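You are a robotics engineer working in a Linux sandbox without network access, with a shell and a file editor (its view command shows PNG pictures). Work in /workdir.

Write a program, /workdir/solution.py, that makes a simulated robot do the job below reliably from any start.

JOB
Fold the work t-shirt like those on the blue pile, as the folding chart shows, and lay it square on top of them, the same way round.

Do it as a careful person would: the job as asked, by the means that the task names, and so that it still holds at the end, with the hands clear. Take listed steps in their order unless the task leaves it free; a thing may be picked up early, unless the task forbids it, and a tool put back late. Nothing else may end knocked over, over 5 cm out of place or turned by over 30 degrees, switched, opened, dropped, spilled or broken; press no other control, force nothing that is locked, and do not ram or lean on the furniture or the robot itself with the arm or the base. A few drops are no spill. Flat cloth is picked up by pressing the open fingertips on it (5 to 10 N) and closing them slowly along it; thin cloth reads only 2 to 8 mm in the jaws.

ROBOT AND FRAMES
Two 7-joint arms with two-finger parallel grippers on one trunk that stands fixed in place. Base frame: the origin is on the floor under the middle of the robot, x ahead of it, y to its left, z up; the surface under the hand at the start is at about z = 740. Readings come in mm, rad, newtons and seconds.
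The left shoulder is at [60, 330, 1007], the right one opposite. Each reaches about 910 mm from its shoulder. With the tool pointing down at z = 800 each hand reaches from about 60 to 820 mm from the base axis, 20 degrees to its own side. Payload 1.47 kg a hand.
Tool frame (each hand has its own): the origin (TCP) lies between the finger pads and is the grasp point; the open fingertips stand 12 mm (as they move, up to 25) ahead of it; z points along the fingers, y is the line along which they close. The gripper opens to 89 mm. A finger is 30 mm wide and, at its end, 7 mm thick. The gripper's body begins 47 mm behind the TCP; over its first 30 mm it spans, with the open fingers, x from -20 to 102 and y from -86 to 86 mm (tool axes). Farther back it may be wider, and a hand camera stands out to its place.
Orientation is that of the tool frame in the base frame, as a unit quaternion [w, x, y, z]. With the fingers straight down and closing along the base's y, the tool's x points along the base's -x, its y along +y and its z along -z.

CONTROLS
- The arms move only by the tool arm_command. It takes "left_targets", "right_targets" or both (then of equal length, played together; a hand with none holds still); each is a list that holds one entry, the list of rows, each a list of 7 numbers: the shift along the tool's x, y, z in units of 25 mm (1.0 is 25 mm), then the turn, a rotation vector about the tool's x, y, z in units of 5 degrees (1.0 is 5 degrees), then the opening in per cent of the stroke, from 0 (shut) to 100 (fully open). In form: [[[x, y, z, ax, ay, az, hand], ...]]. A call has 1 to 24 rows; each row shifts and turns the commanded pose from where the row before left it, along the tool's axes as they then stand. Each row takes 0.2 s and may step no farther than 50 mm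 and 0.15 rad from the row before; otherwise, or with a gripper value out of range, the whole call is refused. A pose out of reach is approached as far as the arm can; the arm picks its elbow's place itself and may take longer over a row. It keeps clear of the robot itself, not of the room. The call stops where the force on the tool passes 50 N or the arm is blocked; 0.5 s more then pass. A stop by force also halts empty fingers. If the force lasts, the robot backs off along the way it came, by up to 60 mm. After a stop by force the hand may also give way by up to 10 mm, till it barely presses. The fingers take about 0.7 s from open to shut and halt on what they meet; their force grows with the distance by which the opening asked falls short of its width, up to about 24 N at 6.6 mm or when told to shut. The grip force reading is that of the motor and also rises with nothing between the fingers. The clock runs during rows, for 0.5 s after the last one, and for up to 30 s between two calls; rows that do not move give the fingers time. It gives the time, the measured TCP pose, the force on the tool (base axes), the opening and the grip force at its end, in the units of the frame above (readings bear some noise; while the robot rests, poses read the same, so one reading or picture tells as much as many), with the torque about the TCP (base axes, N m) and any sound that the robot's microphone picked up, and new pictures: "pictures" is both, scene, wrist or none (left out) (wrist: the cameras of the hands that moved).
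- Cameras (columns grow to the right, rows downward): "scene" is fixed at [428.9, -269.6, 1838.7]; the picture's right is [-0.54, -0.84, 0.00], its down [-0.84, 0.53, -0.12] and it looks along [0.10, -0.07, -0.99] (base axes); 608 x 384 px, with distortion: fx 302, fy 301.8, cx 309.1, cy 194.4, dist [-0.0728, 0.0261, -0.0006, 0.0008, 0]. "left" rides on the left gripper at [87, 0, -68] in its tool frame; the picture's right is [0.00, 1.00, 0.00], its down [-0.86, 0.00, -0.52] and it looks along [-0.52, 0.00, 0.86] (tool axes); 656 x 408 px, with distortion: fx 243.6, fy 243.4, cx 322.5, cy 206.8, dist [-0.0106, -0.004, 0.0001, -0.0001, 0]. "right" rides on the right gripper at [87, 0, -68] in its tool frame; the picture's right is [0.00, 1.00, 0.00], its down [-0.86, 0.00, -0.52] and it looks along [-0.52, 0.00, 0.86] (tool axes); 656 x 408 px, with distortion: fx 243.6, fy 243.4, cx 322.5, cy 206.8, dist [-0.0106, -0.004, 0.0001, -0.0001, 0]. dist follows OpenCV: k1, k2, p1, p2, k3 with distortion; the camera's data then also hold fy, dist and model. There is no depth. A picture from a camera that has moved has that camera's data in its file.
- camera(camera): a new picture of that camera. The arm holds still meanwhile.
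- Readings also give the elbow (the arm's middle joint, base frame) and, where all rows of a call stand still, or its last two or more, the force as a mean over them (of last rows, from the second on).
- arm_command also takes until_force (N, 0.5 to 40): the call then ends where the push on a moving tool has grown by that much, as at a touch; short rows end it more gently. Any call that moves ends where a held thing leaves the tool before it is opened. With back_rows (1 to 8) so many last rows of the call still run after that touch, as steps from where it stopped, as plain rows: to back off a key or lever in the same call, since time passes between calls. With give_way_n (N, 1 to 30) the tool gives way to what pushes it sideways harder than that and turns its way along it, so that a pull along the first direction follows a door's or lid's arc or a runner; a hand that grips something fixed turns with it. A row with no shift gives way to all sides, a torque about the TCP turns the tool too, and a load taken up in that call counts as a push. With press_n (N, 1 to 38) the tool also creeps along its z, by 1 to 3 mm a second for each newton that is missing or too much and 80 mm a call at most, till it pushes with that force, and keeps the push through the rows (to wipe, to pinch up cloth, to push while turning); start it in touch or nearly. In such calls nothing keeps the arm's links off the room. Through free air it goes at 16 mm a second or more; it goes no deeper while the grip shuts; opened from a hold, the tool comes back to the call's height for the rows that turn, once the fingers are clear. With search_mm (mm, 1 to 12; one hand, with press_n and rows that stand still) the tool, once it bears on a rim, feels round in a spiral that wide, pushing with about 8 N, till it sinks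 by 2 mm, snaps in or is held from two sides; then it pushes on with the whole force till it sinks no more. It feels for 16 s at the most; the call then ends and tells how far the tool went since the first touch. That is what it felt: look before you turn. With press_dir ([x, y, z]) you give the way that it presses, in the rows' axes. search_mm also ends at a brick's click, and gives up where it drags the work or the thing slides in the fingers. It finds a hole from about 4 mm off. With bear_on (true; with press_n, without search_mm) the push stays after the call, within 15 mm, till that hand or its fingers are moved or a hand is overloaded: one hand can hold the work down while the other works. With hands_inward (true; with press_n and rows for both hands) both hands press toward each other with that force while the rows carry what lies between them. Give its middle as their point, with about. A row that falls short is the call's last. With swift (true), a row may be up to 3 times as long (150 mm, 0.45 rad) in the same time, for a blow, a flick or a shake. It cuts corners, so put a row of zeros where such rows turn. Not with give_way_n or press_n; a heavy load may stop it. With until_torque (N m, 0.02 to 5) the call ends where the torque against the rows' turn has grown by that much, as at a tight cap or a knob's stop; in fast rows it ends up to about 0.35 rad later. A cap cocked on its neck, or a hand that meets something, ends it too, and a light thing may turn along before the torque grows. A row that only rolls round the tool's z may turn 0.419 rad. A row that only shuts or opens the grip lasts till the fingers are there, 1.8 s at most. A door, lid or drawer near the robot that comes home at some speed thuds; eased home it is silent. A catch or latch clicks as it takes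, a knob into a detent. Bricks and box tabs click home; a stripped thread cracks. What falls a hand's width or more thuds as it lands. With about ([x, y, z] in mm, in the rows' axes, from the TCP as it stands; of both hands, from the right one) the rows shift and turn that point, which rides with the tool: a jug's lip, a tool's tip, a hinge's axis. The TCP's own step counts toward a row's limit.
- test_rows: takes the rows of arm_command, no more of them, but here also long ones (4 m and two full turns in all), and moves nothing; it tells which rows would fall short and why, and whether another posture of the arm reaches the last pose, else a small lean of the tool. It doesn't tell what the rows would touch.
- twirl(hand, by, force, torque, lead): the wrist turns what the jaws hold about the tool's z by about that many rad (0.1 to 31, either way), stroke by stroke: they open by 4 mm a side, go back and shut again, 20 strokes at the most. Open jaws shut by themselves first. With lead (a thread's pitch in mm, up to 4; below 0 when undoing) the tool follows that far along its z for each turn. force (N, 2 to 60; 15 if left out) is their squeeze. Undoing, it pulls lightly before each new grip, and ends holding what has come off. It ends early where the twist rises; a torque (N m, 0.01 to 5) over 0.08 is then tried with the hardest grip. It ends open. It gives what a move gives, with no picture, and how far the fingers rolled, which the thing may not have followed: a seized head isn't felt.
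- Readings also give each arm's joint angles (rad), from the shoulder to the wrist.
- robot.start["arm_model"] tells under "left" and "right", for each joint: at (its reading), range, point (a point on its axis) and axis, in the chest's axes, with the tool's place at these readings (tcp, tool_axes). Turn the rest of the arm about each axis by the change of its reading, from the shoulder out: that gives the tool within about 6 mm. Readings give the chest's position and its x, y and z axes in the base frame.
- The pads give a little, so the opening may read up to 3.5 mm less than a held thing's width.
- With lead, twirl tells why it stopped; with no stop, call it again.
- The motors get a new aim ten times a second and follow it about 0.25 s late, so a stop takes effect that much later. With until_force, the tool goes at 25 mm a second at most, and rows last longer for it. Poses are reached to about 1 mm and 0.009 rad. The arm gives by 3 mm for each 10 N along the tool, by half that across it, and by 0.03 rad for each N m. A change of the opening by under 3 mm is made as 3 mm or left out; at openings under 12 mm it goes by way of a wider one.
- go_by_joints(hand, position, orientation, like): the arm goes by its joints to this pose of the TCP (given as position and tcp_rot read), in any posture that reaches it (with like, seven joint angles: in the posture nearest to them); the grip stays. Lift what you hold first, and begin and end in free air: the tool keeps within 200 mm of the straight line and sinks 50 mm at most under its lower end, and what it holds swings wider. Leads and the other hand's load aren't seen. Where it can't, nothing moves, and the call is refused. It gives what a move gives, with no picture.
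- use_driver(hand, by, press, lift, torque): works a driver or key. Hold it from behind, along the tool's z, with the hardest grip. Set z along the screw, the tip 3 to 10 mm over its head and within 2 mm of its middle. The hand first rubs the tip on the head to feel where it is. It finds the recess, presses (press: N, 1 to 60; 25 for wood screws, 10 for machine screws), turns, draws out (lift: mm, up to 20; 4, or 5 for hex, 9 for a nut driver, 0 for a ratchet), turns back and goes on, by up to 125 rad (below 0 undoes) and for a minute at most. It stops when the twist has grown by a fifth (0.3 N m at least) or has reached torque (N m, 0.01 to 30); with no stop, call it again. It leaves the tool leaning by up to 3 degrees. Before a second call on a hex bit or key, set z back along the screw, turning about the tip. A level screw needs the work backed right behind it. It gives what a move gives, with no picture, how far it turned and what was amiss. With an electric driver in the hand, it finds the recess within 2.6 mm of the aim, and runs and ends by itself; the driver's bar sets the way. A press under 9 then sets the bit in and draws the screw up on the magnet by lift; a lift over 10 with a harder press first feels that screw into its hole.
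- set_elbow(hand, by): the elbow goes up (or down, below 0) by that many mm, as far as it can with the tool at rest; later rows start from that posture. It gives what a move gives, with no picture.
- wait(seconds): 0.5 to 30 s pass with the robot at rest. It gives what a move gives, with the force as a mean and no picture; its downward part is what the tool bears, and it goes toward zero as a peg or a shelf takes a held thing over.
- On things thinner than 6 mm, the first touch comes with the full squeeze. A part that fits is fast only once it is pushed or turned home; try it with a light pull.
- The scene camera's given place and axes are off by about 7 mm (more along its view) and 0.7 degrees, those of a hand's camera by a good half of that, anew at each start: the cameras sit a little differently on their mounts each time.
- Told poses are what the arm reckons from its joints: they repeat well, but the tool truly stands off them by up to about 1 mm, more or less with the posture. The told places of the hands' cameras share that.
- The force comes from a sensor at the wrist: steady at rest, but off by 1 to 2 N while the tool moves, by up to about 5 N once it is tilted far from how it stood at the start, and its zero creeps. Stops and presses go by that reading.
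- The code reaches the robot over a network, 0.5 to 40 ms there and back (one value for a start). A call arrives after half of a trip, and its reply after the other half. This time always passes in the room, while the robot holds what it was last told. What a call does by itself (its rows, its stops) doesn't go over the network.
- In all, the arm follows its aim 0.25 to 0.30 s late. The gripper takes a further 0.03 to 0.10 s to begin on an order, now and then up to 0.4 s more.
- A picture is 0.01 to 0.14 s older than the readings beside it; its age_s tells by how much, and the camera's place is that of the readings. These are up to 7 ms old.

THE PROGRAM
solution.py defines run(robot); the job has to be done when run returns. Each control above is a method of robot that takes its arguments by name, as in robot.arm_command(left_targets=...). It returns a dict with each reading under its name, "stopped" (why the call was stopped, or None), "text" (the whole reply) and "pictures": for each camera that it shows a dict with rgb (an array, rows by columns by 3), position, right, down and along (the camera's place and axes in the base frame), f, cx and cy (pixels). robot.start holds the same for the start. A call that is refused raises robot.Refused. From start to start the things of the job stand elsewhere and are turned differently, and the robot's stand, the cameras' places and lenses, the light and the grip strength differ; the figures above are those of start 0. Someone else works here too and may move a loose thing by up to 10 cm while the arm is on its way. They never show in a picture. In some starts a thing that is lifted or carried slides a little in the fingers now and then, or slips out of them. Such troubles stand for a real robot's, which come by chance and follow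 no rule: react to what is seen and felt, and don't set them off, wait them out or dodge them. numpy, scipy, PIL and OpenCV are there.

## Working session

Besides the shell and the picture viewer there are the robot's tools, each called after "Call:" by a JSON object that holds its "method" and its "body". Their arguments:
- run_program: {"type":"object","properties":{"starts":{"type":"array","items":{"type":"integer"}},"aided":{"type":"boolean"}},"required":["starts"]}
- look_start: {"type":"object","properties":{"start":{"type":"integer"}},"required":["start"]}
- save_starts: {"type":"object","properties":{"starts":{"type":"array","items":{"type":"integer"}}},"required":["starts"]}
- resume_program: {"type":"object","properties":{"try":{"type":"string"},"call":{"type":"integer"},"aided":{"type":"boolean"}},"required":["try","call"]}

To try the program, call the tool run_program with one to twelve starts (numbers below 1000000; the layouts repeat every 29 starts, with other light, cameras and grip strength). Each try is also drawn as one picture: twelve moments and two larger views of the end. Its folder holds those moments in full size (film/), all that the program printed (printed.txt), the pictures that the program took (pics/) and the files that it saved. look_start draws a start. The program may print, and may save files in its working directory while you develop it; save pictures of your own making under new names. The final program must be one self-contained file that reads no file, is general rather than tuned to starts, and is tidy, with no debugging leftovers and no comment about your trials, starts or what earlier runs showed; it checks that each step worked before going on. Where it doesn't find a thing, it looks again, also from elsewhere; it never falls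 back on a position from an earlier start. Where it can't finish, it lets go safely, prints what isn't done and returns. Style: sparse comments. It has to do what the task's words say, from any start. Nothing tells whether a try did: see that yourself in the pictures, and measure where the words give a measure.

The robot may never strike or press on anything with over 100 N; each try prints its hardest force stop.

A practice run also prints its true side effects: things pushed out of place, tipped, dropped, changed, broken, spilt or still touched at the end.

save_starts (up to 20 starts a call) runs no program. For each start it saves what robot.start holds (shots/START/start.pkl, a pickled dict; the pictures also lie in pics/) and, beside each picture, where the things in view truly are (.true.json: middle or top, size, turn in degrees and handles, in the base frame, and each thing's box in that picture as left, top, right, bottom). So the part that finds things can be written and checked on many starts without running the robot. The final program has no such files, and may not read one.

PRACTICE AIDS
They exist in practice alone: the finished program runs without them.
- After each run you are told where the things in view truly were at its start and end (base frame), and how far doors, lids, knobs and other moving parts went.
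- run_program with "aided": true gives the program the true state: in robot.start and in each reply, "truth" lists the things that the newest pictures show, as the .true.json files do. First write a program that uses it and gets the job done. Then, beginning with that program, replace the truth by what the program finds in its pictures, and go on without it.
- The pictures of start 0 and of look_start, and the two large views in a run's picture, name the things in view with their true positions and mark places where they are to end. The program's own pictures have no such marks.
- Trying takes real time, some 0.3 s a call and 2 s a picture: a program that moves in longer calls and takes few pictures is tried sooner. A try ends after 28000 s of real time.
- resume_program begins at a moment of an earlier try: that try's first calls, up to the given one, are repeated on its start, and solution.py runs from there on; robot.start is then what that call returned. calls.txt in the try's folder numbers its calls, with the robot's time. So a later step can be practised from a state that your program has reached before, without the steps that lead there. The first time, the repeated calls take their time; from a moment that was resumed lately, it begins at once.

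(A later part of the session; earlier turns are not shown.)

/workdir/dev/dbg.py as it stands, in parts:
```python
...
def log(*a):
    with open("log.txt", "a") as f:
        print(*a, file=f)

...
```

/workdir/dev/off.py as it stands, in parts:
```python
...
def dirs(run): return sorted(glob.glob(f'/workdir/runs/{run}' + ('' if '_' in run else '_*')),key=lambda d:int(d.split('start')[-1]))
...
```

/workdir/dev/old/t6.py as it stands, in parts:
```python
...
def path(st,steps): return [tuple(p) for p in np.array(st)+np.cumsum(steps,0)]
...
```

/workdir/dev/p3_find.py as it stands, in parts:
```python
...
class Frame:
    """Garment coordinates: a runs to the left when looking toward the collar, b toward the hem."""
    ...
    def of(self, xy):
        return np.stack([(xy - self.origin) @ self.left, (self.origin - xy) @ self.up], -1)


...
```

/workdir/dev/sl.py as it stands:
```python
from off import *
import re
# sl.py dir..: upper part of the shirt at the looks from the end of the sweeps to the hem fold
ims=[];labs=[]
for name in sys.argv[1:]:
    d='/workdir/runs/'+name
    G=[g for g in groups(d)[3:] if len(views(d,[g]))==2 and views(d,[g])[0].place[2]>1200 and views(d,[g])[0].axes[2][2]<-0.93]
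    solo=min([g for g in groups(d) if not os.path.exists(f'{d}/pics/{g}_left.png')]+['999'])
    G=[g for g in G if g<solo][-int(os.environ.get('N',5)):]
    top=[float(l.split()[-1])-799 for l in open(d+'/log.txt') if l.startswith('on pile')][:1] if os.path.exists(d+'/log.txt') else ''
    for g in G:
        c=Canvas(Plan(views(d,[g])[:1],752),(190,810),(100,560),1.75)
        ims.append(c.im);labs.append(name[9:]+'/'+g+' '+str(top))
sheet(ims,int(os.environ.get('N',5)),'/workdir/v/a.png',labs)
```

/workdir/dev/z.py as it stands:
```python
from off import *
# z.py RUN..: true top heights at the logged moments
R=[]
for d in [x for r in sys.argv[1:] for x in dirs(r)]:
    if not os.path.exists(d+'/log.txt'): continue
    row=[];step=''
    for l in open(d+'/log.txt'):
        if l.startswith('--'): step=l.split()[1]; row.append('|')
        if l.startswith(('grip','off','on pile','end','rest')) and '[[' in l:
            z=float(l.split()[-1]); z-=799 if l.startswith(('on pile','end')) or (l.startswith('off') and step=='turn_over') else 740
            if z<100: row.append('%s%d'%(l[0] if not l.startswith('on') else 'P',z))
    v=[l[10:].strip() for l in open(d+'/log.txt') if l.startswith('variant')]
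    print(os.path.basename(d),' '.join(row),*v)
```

```bash
cd /workdir/dev; python3 z.py 059 | cut -c1-200; python3 tab.py 059; grep -l "LET GO" ../runs/059*/log.txt; python3 hm2.py 059;  python3 fin.py 059 "on pile"
```

```text
059_start1213 | g56 r33 | r35 r31 | g31 r37 | g36 r36 | g35 g32 r31 | g44 o56 r56 | | r56 g55 o39 r98 | P39 | e39 e39 {'INSET': 34}
059_start1214 | g56 r37 | r62 r51 | g51 r35 | g35 r35 | g36 g32 r40 | g40 o47 r47 | | r47 g55 o43 | P43 | e43 e43 {'INSET': 34}
059_start1215 | g56 r33 | r56 r43 | g42 r33 | g33 r34 | g34 g32 r37 | g37 o46 r46 | | r46 g45 o38 r97 | P38 | e38 e38 {'INSET': 34}
059_start1216 | g56 r33 | r35 r28 | g38 r34 | g33 r36 | g36 g31 r33 | g44 o46 r46 | | r46 g50 o40 r99 | P40 | e40 e40 {'INSET': 27}
059_start1217 | g56 r36 | r63 r46 | g46 r36 | g36 r36 | g35 g33 r33 | g34 o42 r42 | | r42 g48 o40 r99 | P40 | e40 e40 {'INSET': 27}
059_start1218 | g57 r37 | r28 r28 | g32 r34 | g34 r34 | g32 g32 r35 | g41 o39 r39 | | r39 g47 o40 r99 | P40 | e40 e40 {'INSET': 34}
059_start1219 | g56 r32 | r40 | g40 r41 | g42 r42 | g41 g31 r38 | g43 r56 | | r56 g52 o38 r97 | P38 | e38 e38 {'INSET': 27}
059_start1220 | g56 r37 | r49 r28 | g34 r38 | g38 r38 | g39 g34 r35 | g35 o48 r48 | | r48 g48 o42 | P42 | e42 e42 {'INSET': 27}
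059_start1221 | g57 r37 | r26 r29 | g29 r34 | g34 r34 | g34 g39 r34 | g34 o49 r49 | | r49 g48 o38 r97 | P38 | e38 e38 {'INSET': 34}
059_start1222 | g56 r35 | r45 r48 | g48 r32 | g32 r34 | g34 g35 r36 | g37 o45 r45 | | r45 g48 o39 r98 | P39 | e39 e39 {'INSET': 27}
059_start1223 | g56 r34 | r37 r30 | g33 r40 | g40 r40 | g40 g42 r44 | g44 o49 r49 | | r49 g50 o38 r97 | P38 | e38 e39 {'INSET': 34}
059_start1224 | g56 r34 | r39 r34 | g34 r37 | g37 r37 | g37 g36 r40 | g40 o42 r42 | | r42 g48 o40 r99 | P40 | e40 e40 {'INSET': 34}
1213 table w [275 272 266 252 231] neck  13 | packet [ 134 -134  136 -136  137 -140] end [348, 357, 342] neck  12 | hang  16 | pile (near+) neck  18 sh [ 166. -139.] w 305
1214 table w [263 268 264 241 240] neck   7 | packet [ 133 -131  133 -137  136 -137] end [353, 368, 357] neck   8 | hang   1 | pile (near+) neck  -2 sh [ 123. -134.] w 257
1215 table w [281 284 270 246 228] neck   0 | packet [ 136 -139  143 -141  142 -141] end [361, 362, 353] neck  -2 | hang   7 | pile (near+) neck  -7 sh [ 134. -144.] w 278
1216 table w [271 273 276 258 238] neck  11 | packet [ 133 -133  134 -134  140 -142] end [368, 375, 367] neck   4 | hang  11 | pile (near+) neck  18 sh [ 157. -139.] w 295
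1217 table w [273 274 267 238 230] neck   5 | packet [ 134 -132  133 -138  141 -141] end [364, 375, 367] neck  -2 | hang   0 | pile (near+) neck   8 sh [ 142. -128.] w 269
1218 table w [272 272 270 261 236] neck   6 | packet [ 130 -131  132 -133  140 -139] end [363, 370, 363] neck   9 | hang  11 | pile (near+) neck  11 sh [ 158. -146.] w 304
1219 table w [261 269 261 249 235] neck   1 | packet [ 130 -128  131 -134  133 -115] end [322, 342, 349] neck   0 | hang -30 | pile (near+) neck -11 sh [ 115. -125.] w 239
1220 table w [263 267 261 241 234] neck   8 | packet [ 132 -129  129 -136  135 -136] end [366, 377, 367] neck   6 | hang   5 | pile (near+) neck   0 sh [ 152. -143.] w 295
1221 table w [266 272 270 258 242] neck   7 | packet [ 128 -129  130 -132  138 -138] end [346, 358, 352] neck  14 | hang   5 | pile (near+) neck   8 sh [ 151. -149.] w 300
1222 table w [267 271 269 250 241] neck   7 | packet [ 132 -130  133 -137  138 -139] end [350, 360, 354] neck   8 | hang  14 | pile (near+) neck  15 sh [ 147. -120.] w 266
1223 table w [278 271 266 258 238] neck   2 | packet [ 136 -138  137 -131  136 -136] end [355, 360, 350] neck   0 | hang  17 | pile (near+) neck   0 sh [ 150. -157.] w 306
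1224 table w [269 266 264 243 232] neck   0 | packet [ 134 -132  131 -133  135 -136] end [362, 372, 360] neck   1 | hang   0 | pile (near+) neck  -8 sh [ 132. -142.] w 273
059_start1213 base 213 good 0.99 q 0.53 [11. 19. 25. 33. 36.] true top 39.0
059_start1214 base 221 good 0.95 q 0.49 [10. 21. 27. 38. 41.] true top 43.0
059_start1215 base 218 good 1.00 q 0.61 [ 8. 19. 23. 33. 36.] true top 38.0
059_start1216 base 223 good 0.84 q 0.35 [ 9. 17. 25. 36. 43.] true top 40.0
059_start1217 base 225 good 1.00 q 0.63 [11. 22. 26. 36. 41.] true top 40.0
059_start1218 base 220 good 0.96 q 0.44 [ 8. 20. 27. 36. 40.] true top 40.0
059_start1219 base 219 good 0.93 q 0.53 [15. 23. 27. 34. 46.] true top 38.0
059_start1220 base 231 good 0.95 q 0.52 [ 5. 20. 26. 38. 41.] true top 42.0
059_start1221 base 214 good 0.99 q 0.48 [ 8.  18.2 25.  35.  38. ] true top 38.0
059_start1222 base 217 good 0.99 q 0.49 [10. 19. 25. 35. 37.] true top 39.0
059_start1223 base 225 good 0.93 q 0.47 [ 8. 18. 23. 31. 38.] true top 38.0
059_start1224 base 215 good 0.99 q 0.58 [ 7. 20. 24. 36. 46.] true top 40.0
059_start1213 {'INSET': 34} corners [[-167, 49, -1], [138, 34, 10], [132, 344, 25], [-126, 340, 8]] neck [-18.  19.] top 39.0
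059_start1214 {'INSET': 34} corners [[-126, 345, 8], [-123, 24, 18], [134, 25, -2], [129, 351, 16]] neck [ 2. 13.] top 43.0
059_start1215 {'INSET': 34} corners [[-135, 349, 17], [-133, 24, 22], [144, 19, -2], [131, 360, 17]] neck [9. 6.] top 38.0
059_start1216 {'INSET': 27} corners [[-156, 31, -12], [139, 20, 4], [139, 348, 20], [-137, 353, 21]] neck [-19.   6.] top 40.0
059_start1217 {'INSET': 27} corners [[-133, 361, 18], [-142, 20, -3], [128, 13, 10], [135, 354, 15]] neck [-9. -1.] top 40.0
059_start1218 {'INSET': 34} corners [[-136, 359, 24], [-157, 31, -5], [146, 24, 3], [137, 353, 17]] neck [-12.   9.] top 40.0
059_start1219 {'INSET': 27} corners [[-115, 31, 1], [125, 11, 9], [154, 326, 20], [-106, 369, 22]] neck [12. 16.] top 38.0
059_start1220 {'INSET': 27} corners [[-120, 364, 26], [-151, 32, -2], [144, 23, 8], [136, 355, 23]] neck [-0. 12.] top 42.0
059_start1221 {'INSET': 34} corners [[-132, 346, 24], [-151, 33, 1], [149, 30, -4], [132, 353, 11]] neck [-8. 11.] top 38.0
059_start1222 {'INSET': 27} corners [[-147, 29, 7], [120, 15, 5], [135, 350, 19], [-128, 356, 28]] neck [-15.  12.] top 39.0
059_start1223 {'INSET': 34} corners [[-136, 342, 19], [-150, 18, 4], [157, 34, -3], [126, 359, 18]] neck [-1.  5.] top 38.0
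059_start1224 {'INSET': 34} corners [[-132, 33, 10], [142, 29, -5], [135, 354, 23], [-126, 358, 17]] neck [ 8. 12.] top 40.0
```

View /workdir/v/a.png

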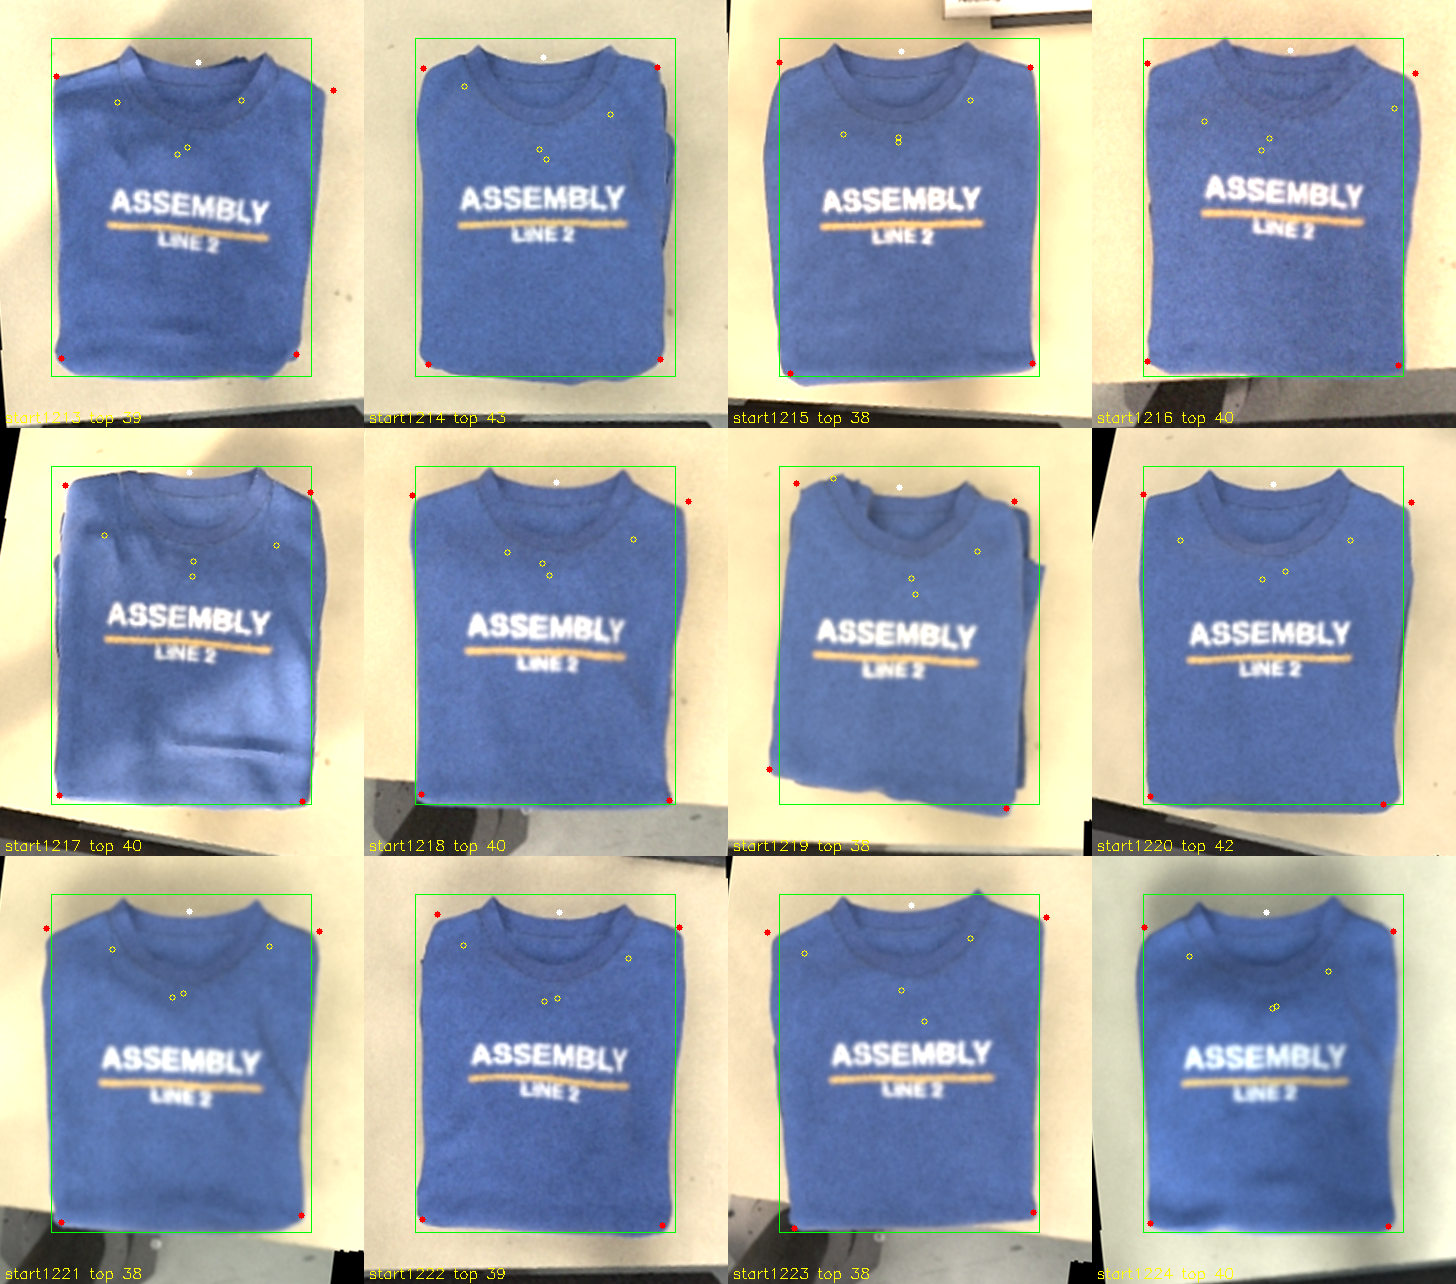

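```bash
cd /workdir/dev; sed -n '/-- fold_hem/,/-- check_stack/p' ../runs/059_start1219/log.txt | grep -v '^   [TP]' | cut -c1-220; sed -n '/-- fold_hem/,/-- fetch/p' ../runs/059_start1213/log.txt | grep -v '^   [TP]' | cut -c1-220; ls ../runs/059_start1219/pics | grep left | tr '\n' ' '; cat cmp.py | head -20; N=4 python3 sl.py 059_start1219 059_start1213
```

```text
-- fold_hem t=152
centre [581. 513.] 83.2 [[130, -131], [134, -135], [132, -129], [128, -121], [111, -124]] [672, 670, 674]
pinch [([419.0, -99.0], 0), ([610.0, -117.0], -5)]
grip     t=165 real=976 l w=5.2 miss=7.1 | r w=6.4 miss=4.1 [[540, -131, 783], [491, -144, 773], [609, 334, 763], [499, 350, 753]] [577, 493, 742] 783.0
grip     t=170 real=1031 l w=5.2 miss=0.5 | r w=5.5 miss=0.5 [[569, 144, 1018], [501, 107, 1026], [592, 204, 763], [482, 223, 752]] [566, 367, 742] 1028.0
down     t=173 real=1068 l w=5.2 miss=0.9 | r w=5.5 miss=1.8 [[601, 289, 776], [516, 255, 798], [593, 205, 758], [482, 223, 750]] [566, 367, 742] 798.0
off      t=176 real=1111 l w=49.6 miss=0.6 | r w=49.6 miss=1.1 [[619, 395, 824], [524, 331, 746], [595, 208, 755], [482, 224, 750]] [566, 367, 742] 867.0
swivel {'left': 3, 'right': 127}
swivel after {'left': 10, 'right': 10}
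rest     t=184 real=1137 l w=88.7 miss=0.6 | r w=88.7 miss=0.8 [[644, 397, 759], [523, 331, 746], [595, 207, 755], [482, 224, 750]] [566, 367, 742] 796.0
centre [570. 388.] 80.9 [[129, -128], [131, -133], [134, -123]] [324, 344, 350]
-- fetch_pile t=184
swivel {'right': 6}
swivel after {'right': 7}
pile (array([ 423., -589.]), np.float64(0.1)) 0.89
   out [1. 2.]
   true [([427, -587, 789], -90.0), ([443, -586, 769], -89.0)] extent [-139.  139.]
swivel {'right': 7}
swivel after {'right': 7}
pile (array([ 423., -589.]), np.float64(0.4)) 0.89
   out [1. 2.]
   true [([427, -587, 789], -90.0), ([443, -586, 769], -89.0)] extent [-139.  138.]
swivel {'right': 19}
swivel after {'right': 26}
pile (array([ 463., -228.]), np.float64(1.1)) 0.91
   out [7. 9.]
   true [([467, -225, 789], -89.0), ([483, -222, 769], -88.0)] extent [-139.  138.]
-- turn_over t=228
swivel {'left': 10, 'right': 26}
swivel after {'left': 10, 'right': 13}
rest     t=231 real=1203 l w=88.7 miss=0.3 | r w=88.7 miss=0.7 [[644, 397, 759], [523, 331, 746], [595, 207, 755], [482, 224, 750]] [566, 367, 742] 796.0
centre [570. 387.] 80.7 [[130, -128], [131, -134], [133, -115]] [322, 342, 349]
pinch [([418.0, 110.0], 0), ([600.0, 100.0], 0)]
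grip     t=242 real=1240 l w=8.4 miss=10.5 | r w=8.7 miss=6.8 [[645, 395, 758], [523, 331, 746], [595, 207, 755], [482, 224, 750]] [566, 367, 742] 792.0
grip     t=246 real=1287 l w=7.5 miss=1.8 | r w=8.1 miss=1.5 [[658, 353, 839], [498, 293, 902], [576, 303, 980], [512, 253, 995]] [579, 283, 859] 1194.0
grip     t=255 real=1392 l w=7.2 miss=1.4 | r w=8.1 miss=0.7 [[715, -160, 832], [704, -287, 889], [697, -237, 935], [725, -235, 976]] [763, -192, 870] 1191.0
down     t=261 real=1497 l w=7.2 miss=2.5 | r w=8.1 miss=1.4 [[634, -141, 808], [556, -301, 819], [525, -229, 815], [507, -233, 821]] [625, -213, 802] 861.0
off      t=264 real=1527 l w=49.6 miss=0.4 | r w=49.6 miss=0.7 [[634, -141, 809], [557, -301, 818], [526, -229, 815], [508, -233, 820]] [625, -213, 803] 837.0
swivel {'left': 6, 'right': 12}
swivel after {'left': 37, 'right': 37}
rest     t=267 real=1533 l w=88.7 miss=2.6 | r w=88.7 miss=0.4 [[634, -141, 809], [557, -301, 818], [526, -229, 815], [508, -233, 820]] [625, -213, 803] 837.0
-- check_stack t=267
-- fold_hem t=169
centre [577. 499.] 84.4 [[135, -140], [137, -135], [136, -130], [124, -128], [111, -120]] [665, 660, 637]
pinch [([435.0, -81.0], 0), ([606.0, -119.0], -5)]
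grip     t=182 real=1023 l w=5.0 miss=8.2 | r w=3.6 miss=4.2 [[567, -135, 766], [497, -141, 756], [615, 334, 769], [516, 337, 757]] [561, 470, 742] 784.0
grip     t=187 real=1088 l w=5.0 miss=1.2 | r w=3.6 miss=1.1 [[571, 131, 1025], [497, 75, 984], [589, 201, 769], [490, 210, 757]] [550, 360, 742] 1030.0
down     t=191 real=1127 l w=5.0 miss=0.5 | r w=3.6 miss=1.2 [[595, 260, 797], [506, 212, 788], [589, 204, 757], [489, 211, 753]] [550, 360, 742] 801.0
off      t=193 real=1157 l w=50.2 miss=0.4 | r w=50.2 miss=0.7 [[586, 316, 747], [523, 320, 762], [590, 204, 758], [490, 211, 754]] [550, 360, 742] 796.0
swivel {'left': 3, 'right': 129}
swivel after {'left': 8, 'right': 9}
rest     t=201 real=1167 l w=88.8 miss=0.6 | r w=88.8 miss=0.9 [[586, 316, 747], [523, 320, 762], [590, 204, 758], [490, 211, 754]] [550, 360, 742] 796.0
centre [565. 376.] 79.7 [[135, -134], [135, -137], [137, -137]] [348, 358, 344]
-- fetch_pile t=201
000_left.json 000_left.png 005_left.json 005_left.png 006_left.json 006_left.png 010_left.json 010_left.png 021_left.json 021_left.png 035_left.json 035_left.png 049_left.json 049_left.png 058_left.json 058_left.png 059_left.json 059_left.png 067_left.json 067_left.png 073_left.json 073_left.png 077_left.json 077_left.png 082_left.json 082_left.png 086_left.json 086_left.png 102_left.json 102_left.png 106_left.json 106_left.png 116_left.json 116_left.png from off import *
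# cmp.py dir/group ...
ims=[];labs=[]
X=eval(os.environ.get('X','(170,850)'));Y=eval(os.environ.get('Y','(-230,580)'));res=float(os.environ.get('RES',1.8))
for a in sys.argv[1:]:
    d,g=a.split('/'); d='/workdir/runs/'+d
    if g=='-1': g=groups(d)[-1]
    ims.append(Canvas(Plan(views(d,g.split(',')),float(os.environ.get('Z',744))),X,Y,res).im);labs.append(a)
sheet(ims,int(os.environ.get('C',3)),'/workdir/v/a.png',labs)
```

View /workdir/v/a.png

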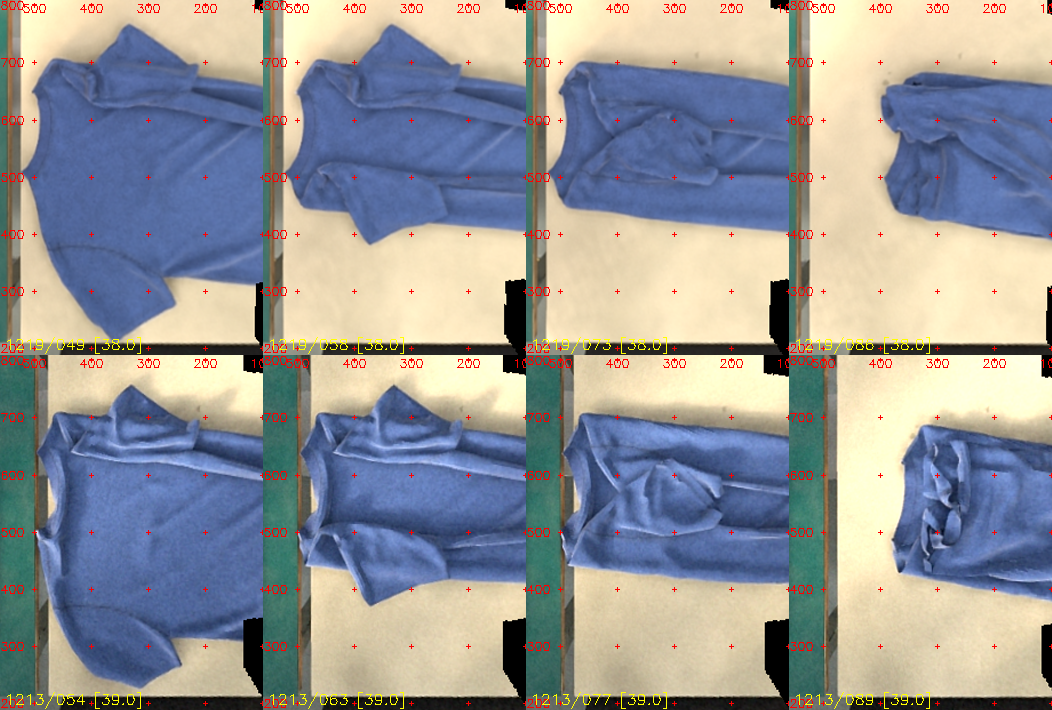

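```bash
cd /workdir/dev; cat > pt.py <<'E'
from off import *
import re,ast
R=[]
for d in [x for r in sys.argv[1:] for x in dirs(r)]:
    L=open(d+'/log.txt').read().split('\n')
    T=[(ast.literal_eval(re.search(r'true (\[.*\]) extent',l)[1])) for l in L if l.startswith('   true')]
    T=[max(t,key=lambda p:p[0][2]) for t in T if t]
    if len(T)<4: continue
    k=next(i for i,l in enumerate(L) if l.startswith('-- turn_over'))
    n=sum(l.startswith('   true') for l in L[:k])
    h,f,e=T[0],T[n-1],T[-1]
    F=Frame(h[0][:2],h[1]+90)
    R.append([h[1]+90,*F.of(np.array(f[0][:2])),f[1]-h[1],*F.of(np.array(e[0][:2])),e[1]-h[1],len(T)])
    print(os.path.basename(d),h[0][:2],np.array(R[-1]).round())
R=np.array(R); print(R.mean(0),R.std(0))
A=np.c_[R[:,2],np.ones(len(R))]; c=np.linalg.lstsq(A,R[:,5],rcond=None)[0]; print(c,(R[:,5]-A@c).std())
E
python3 pt.py 056 057 059
```

```text
056_start1189 [526, -617] [  4. 391.  -1.   0.   3.  -0.  -2.   6.]
056_start1190 [427, -587] [  0. 365. -27.   1.   8.   7.  -1.   6.]
056_start1191 [449, -570] [ 11. 329. -63.   2.   4.  -6.  -1.   6.]
056_start1192 [560, -534] [  6. 327.  17.   1.   4.   8.  -2.   6.]
056_start1193 [426, -569] [ -2. 340. -21.   1.   7.  -4.  -1.   6.]
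056_start1194 [526, -477] [  4. 256.   9.   1.   3.   5.  -1.   6.]
056_start1195 [446, -517] [ -7. 305.  22.   1.   7.  -4.   0.   6.]
056_start1196 [469, -556] [  5. 325. -19.   1.   0.   4.   0.   6.]
056_start1197 [520, -564] [ -5. 356.  69.   1.   4.  14.  -2.   6.]
056_start1198 [460, -512] [ -6. 295.  26.   1.   3.   9.  -1.   6.]
056_start1199 [414, -558] [ -2. 322. -22.   2.   6.  -3.   0.   6.]
056_start1206 [479, -540] [-13. 299.  61.   0.   3.  19.  -2.   6.]
057_start1200 [489, -524] [ -5. 295.  42.   1.   2.  16.  -1.   6.]
057_start1201 [457, -532] [  3. 309. -20.   1.   4.  -2.   0.   6.]
057_start1202 [417, -509] [ -4. 285. -18.   1.   4.  -5.   0.   6.]
057_start1203 [542, -546] [ -7. 321.  64.   1.   1.  23.  -2.   6.]
057_start1204 [422, -544] [ -3. 303. -23.   0.   4.  -6.  -1.   6.]
057_start1205 [453, -574] [ -9. 339.  39.   1.   0.  16.  -2.   6.]
057_start1207 [479, -612] [ -5. 402.  47.   1.   1.  23.  -2.   6.]
057_start1208 [528, -596] [  0. 380.  30.   1.   3.  10.  -2.   6.]
057_start1209 [435, -609] [  2. 383. -43.   1.   4.   4.  -2.   6.]
057_start1210 [465, -642] [ -6. 413.  39.   0.   2.  21.  -2.   6.]
057_start1211 [448, -668] [ -6. 444.  23.   1.  -3.  17.  -2.   6.]
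057_start1212 [441, -514] [-10. 287.  28.   1.   5.  11.   0.   6.]
059_start1213 [453, -651] [ -6. 413.  34.   1.   6.  -1.  -1.   6.]
059_start1214 [449, -582] [ -2. 348.  -2.   1.   4.  -3.  -1.   6.]
059_start1215 [422, -459] [  2. 226. -42.   1.   6.  -6.   0.   6.]
059_start1216 [473, -619] [ -4. 403.  36.   1.   0.  11.  -1.   6.]
059_start1217 [438, -655] [  9. 417. -83.   0.  -1. -12.  -2.   6.]
059_start1218 [526, -617] [  4. 409.  -3.   0.   3.   1.  -3.   6.]
059_start1219 [427, -587] [  0. 362. -40.   1.   1. -12.  -2.   6.]
059_start1220 [449, -570] [ 11. 343. -69.   1.   3. -11.   0.   6.]
059_start1221 [560, -534] [  6. 335.  16.   1.   6.   5.  -2.   6.]
059_start1222 [426, -569] [ -2. 341. -23.   1.   6.  -2.   0.   6.]
059_start1223 [526, -477] [  4. 259.  12.   2.   3.   7.   0.   6.]
059_start1224 [446, -517] [ -7. 288.  11.   1.   3.   5.  -1.   6.]
[ -1.1 339.3   2.9   0.9   3.4   4.5  -1.2   6. ] [ 5.8 50.9 37.5  0.5  2.3  9.8  0.9  0. ]
[0.2 3.8] 5.335249307344441
```

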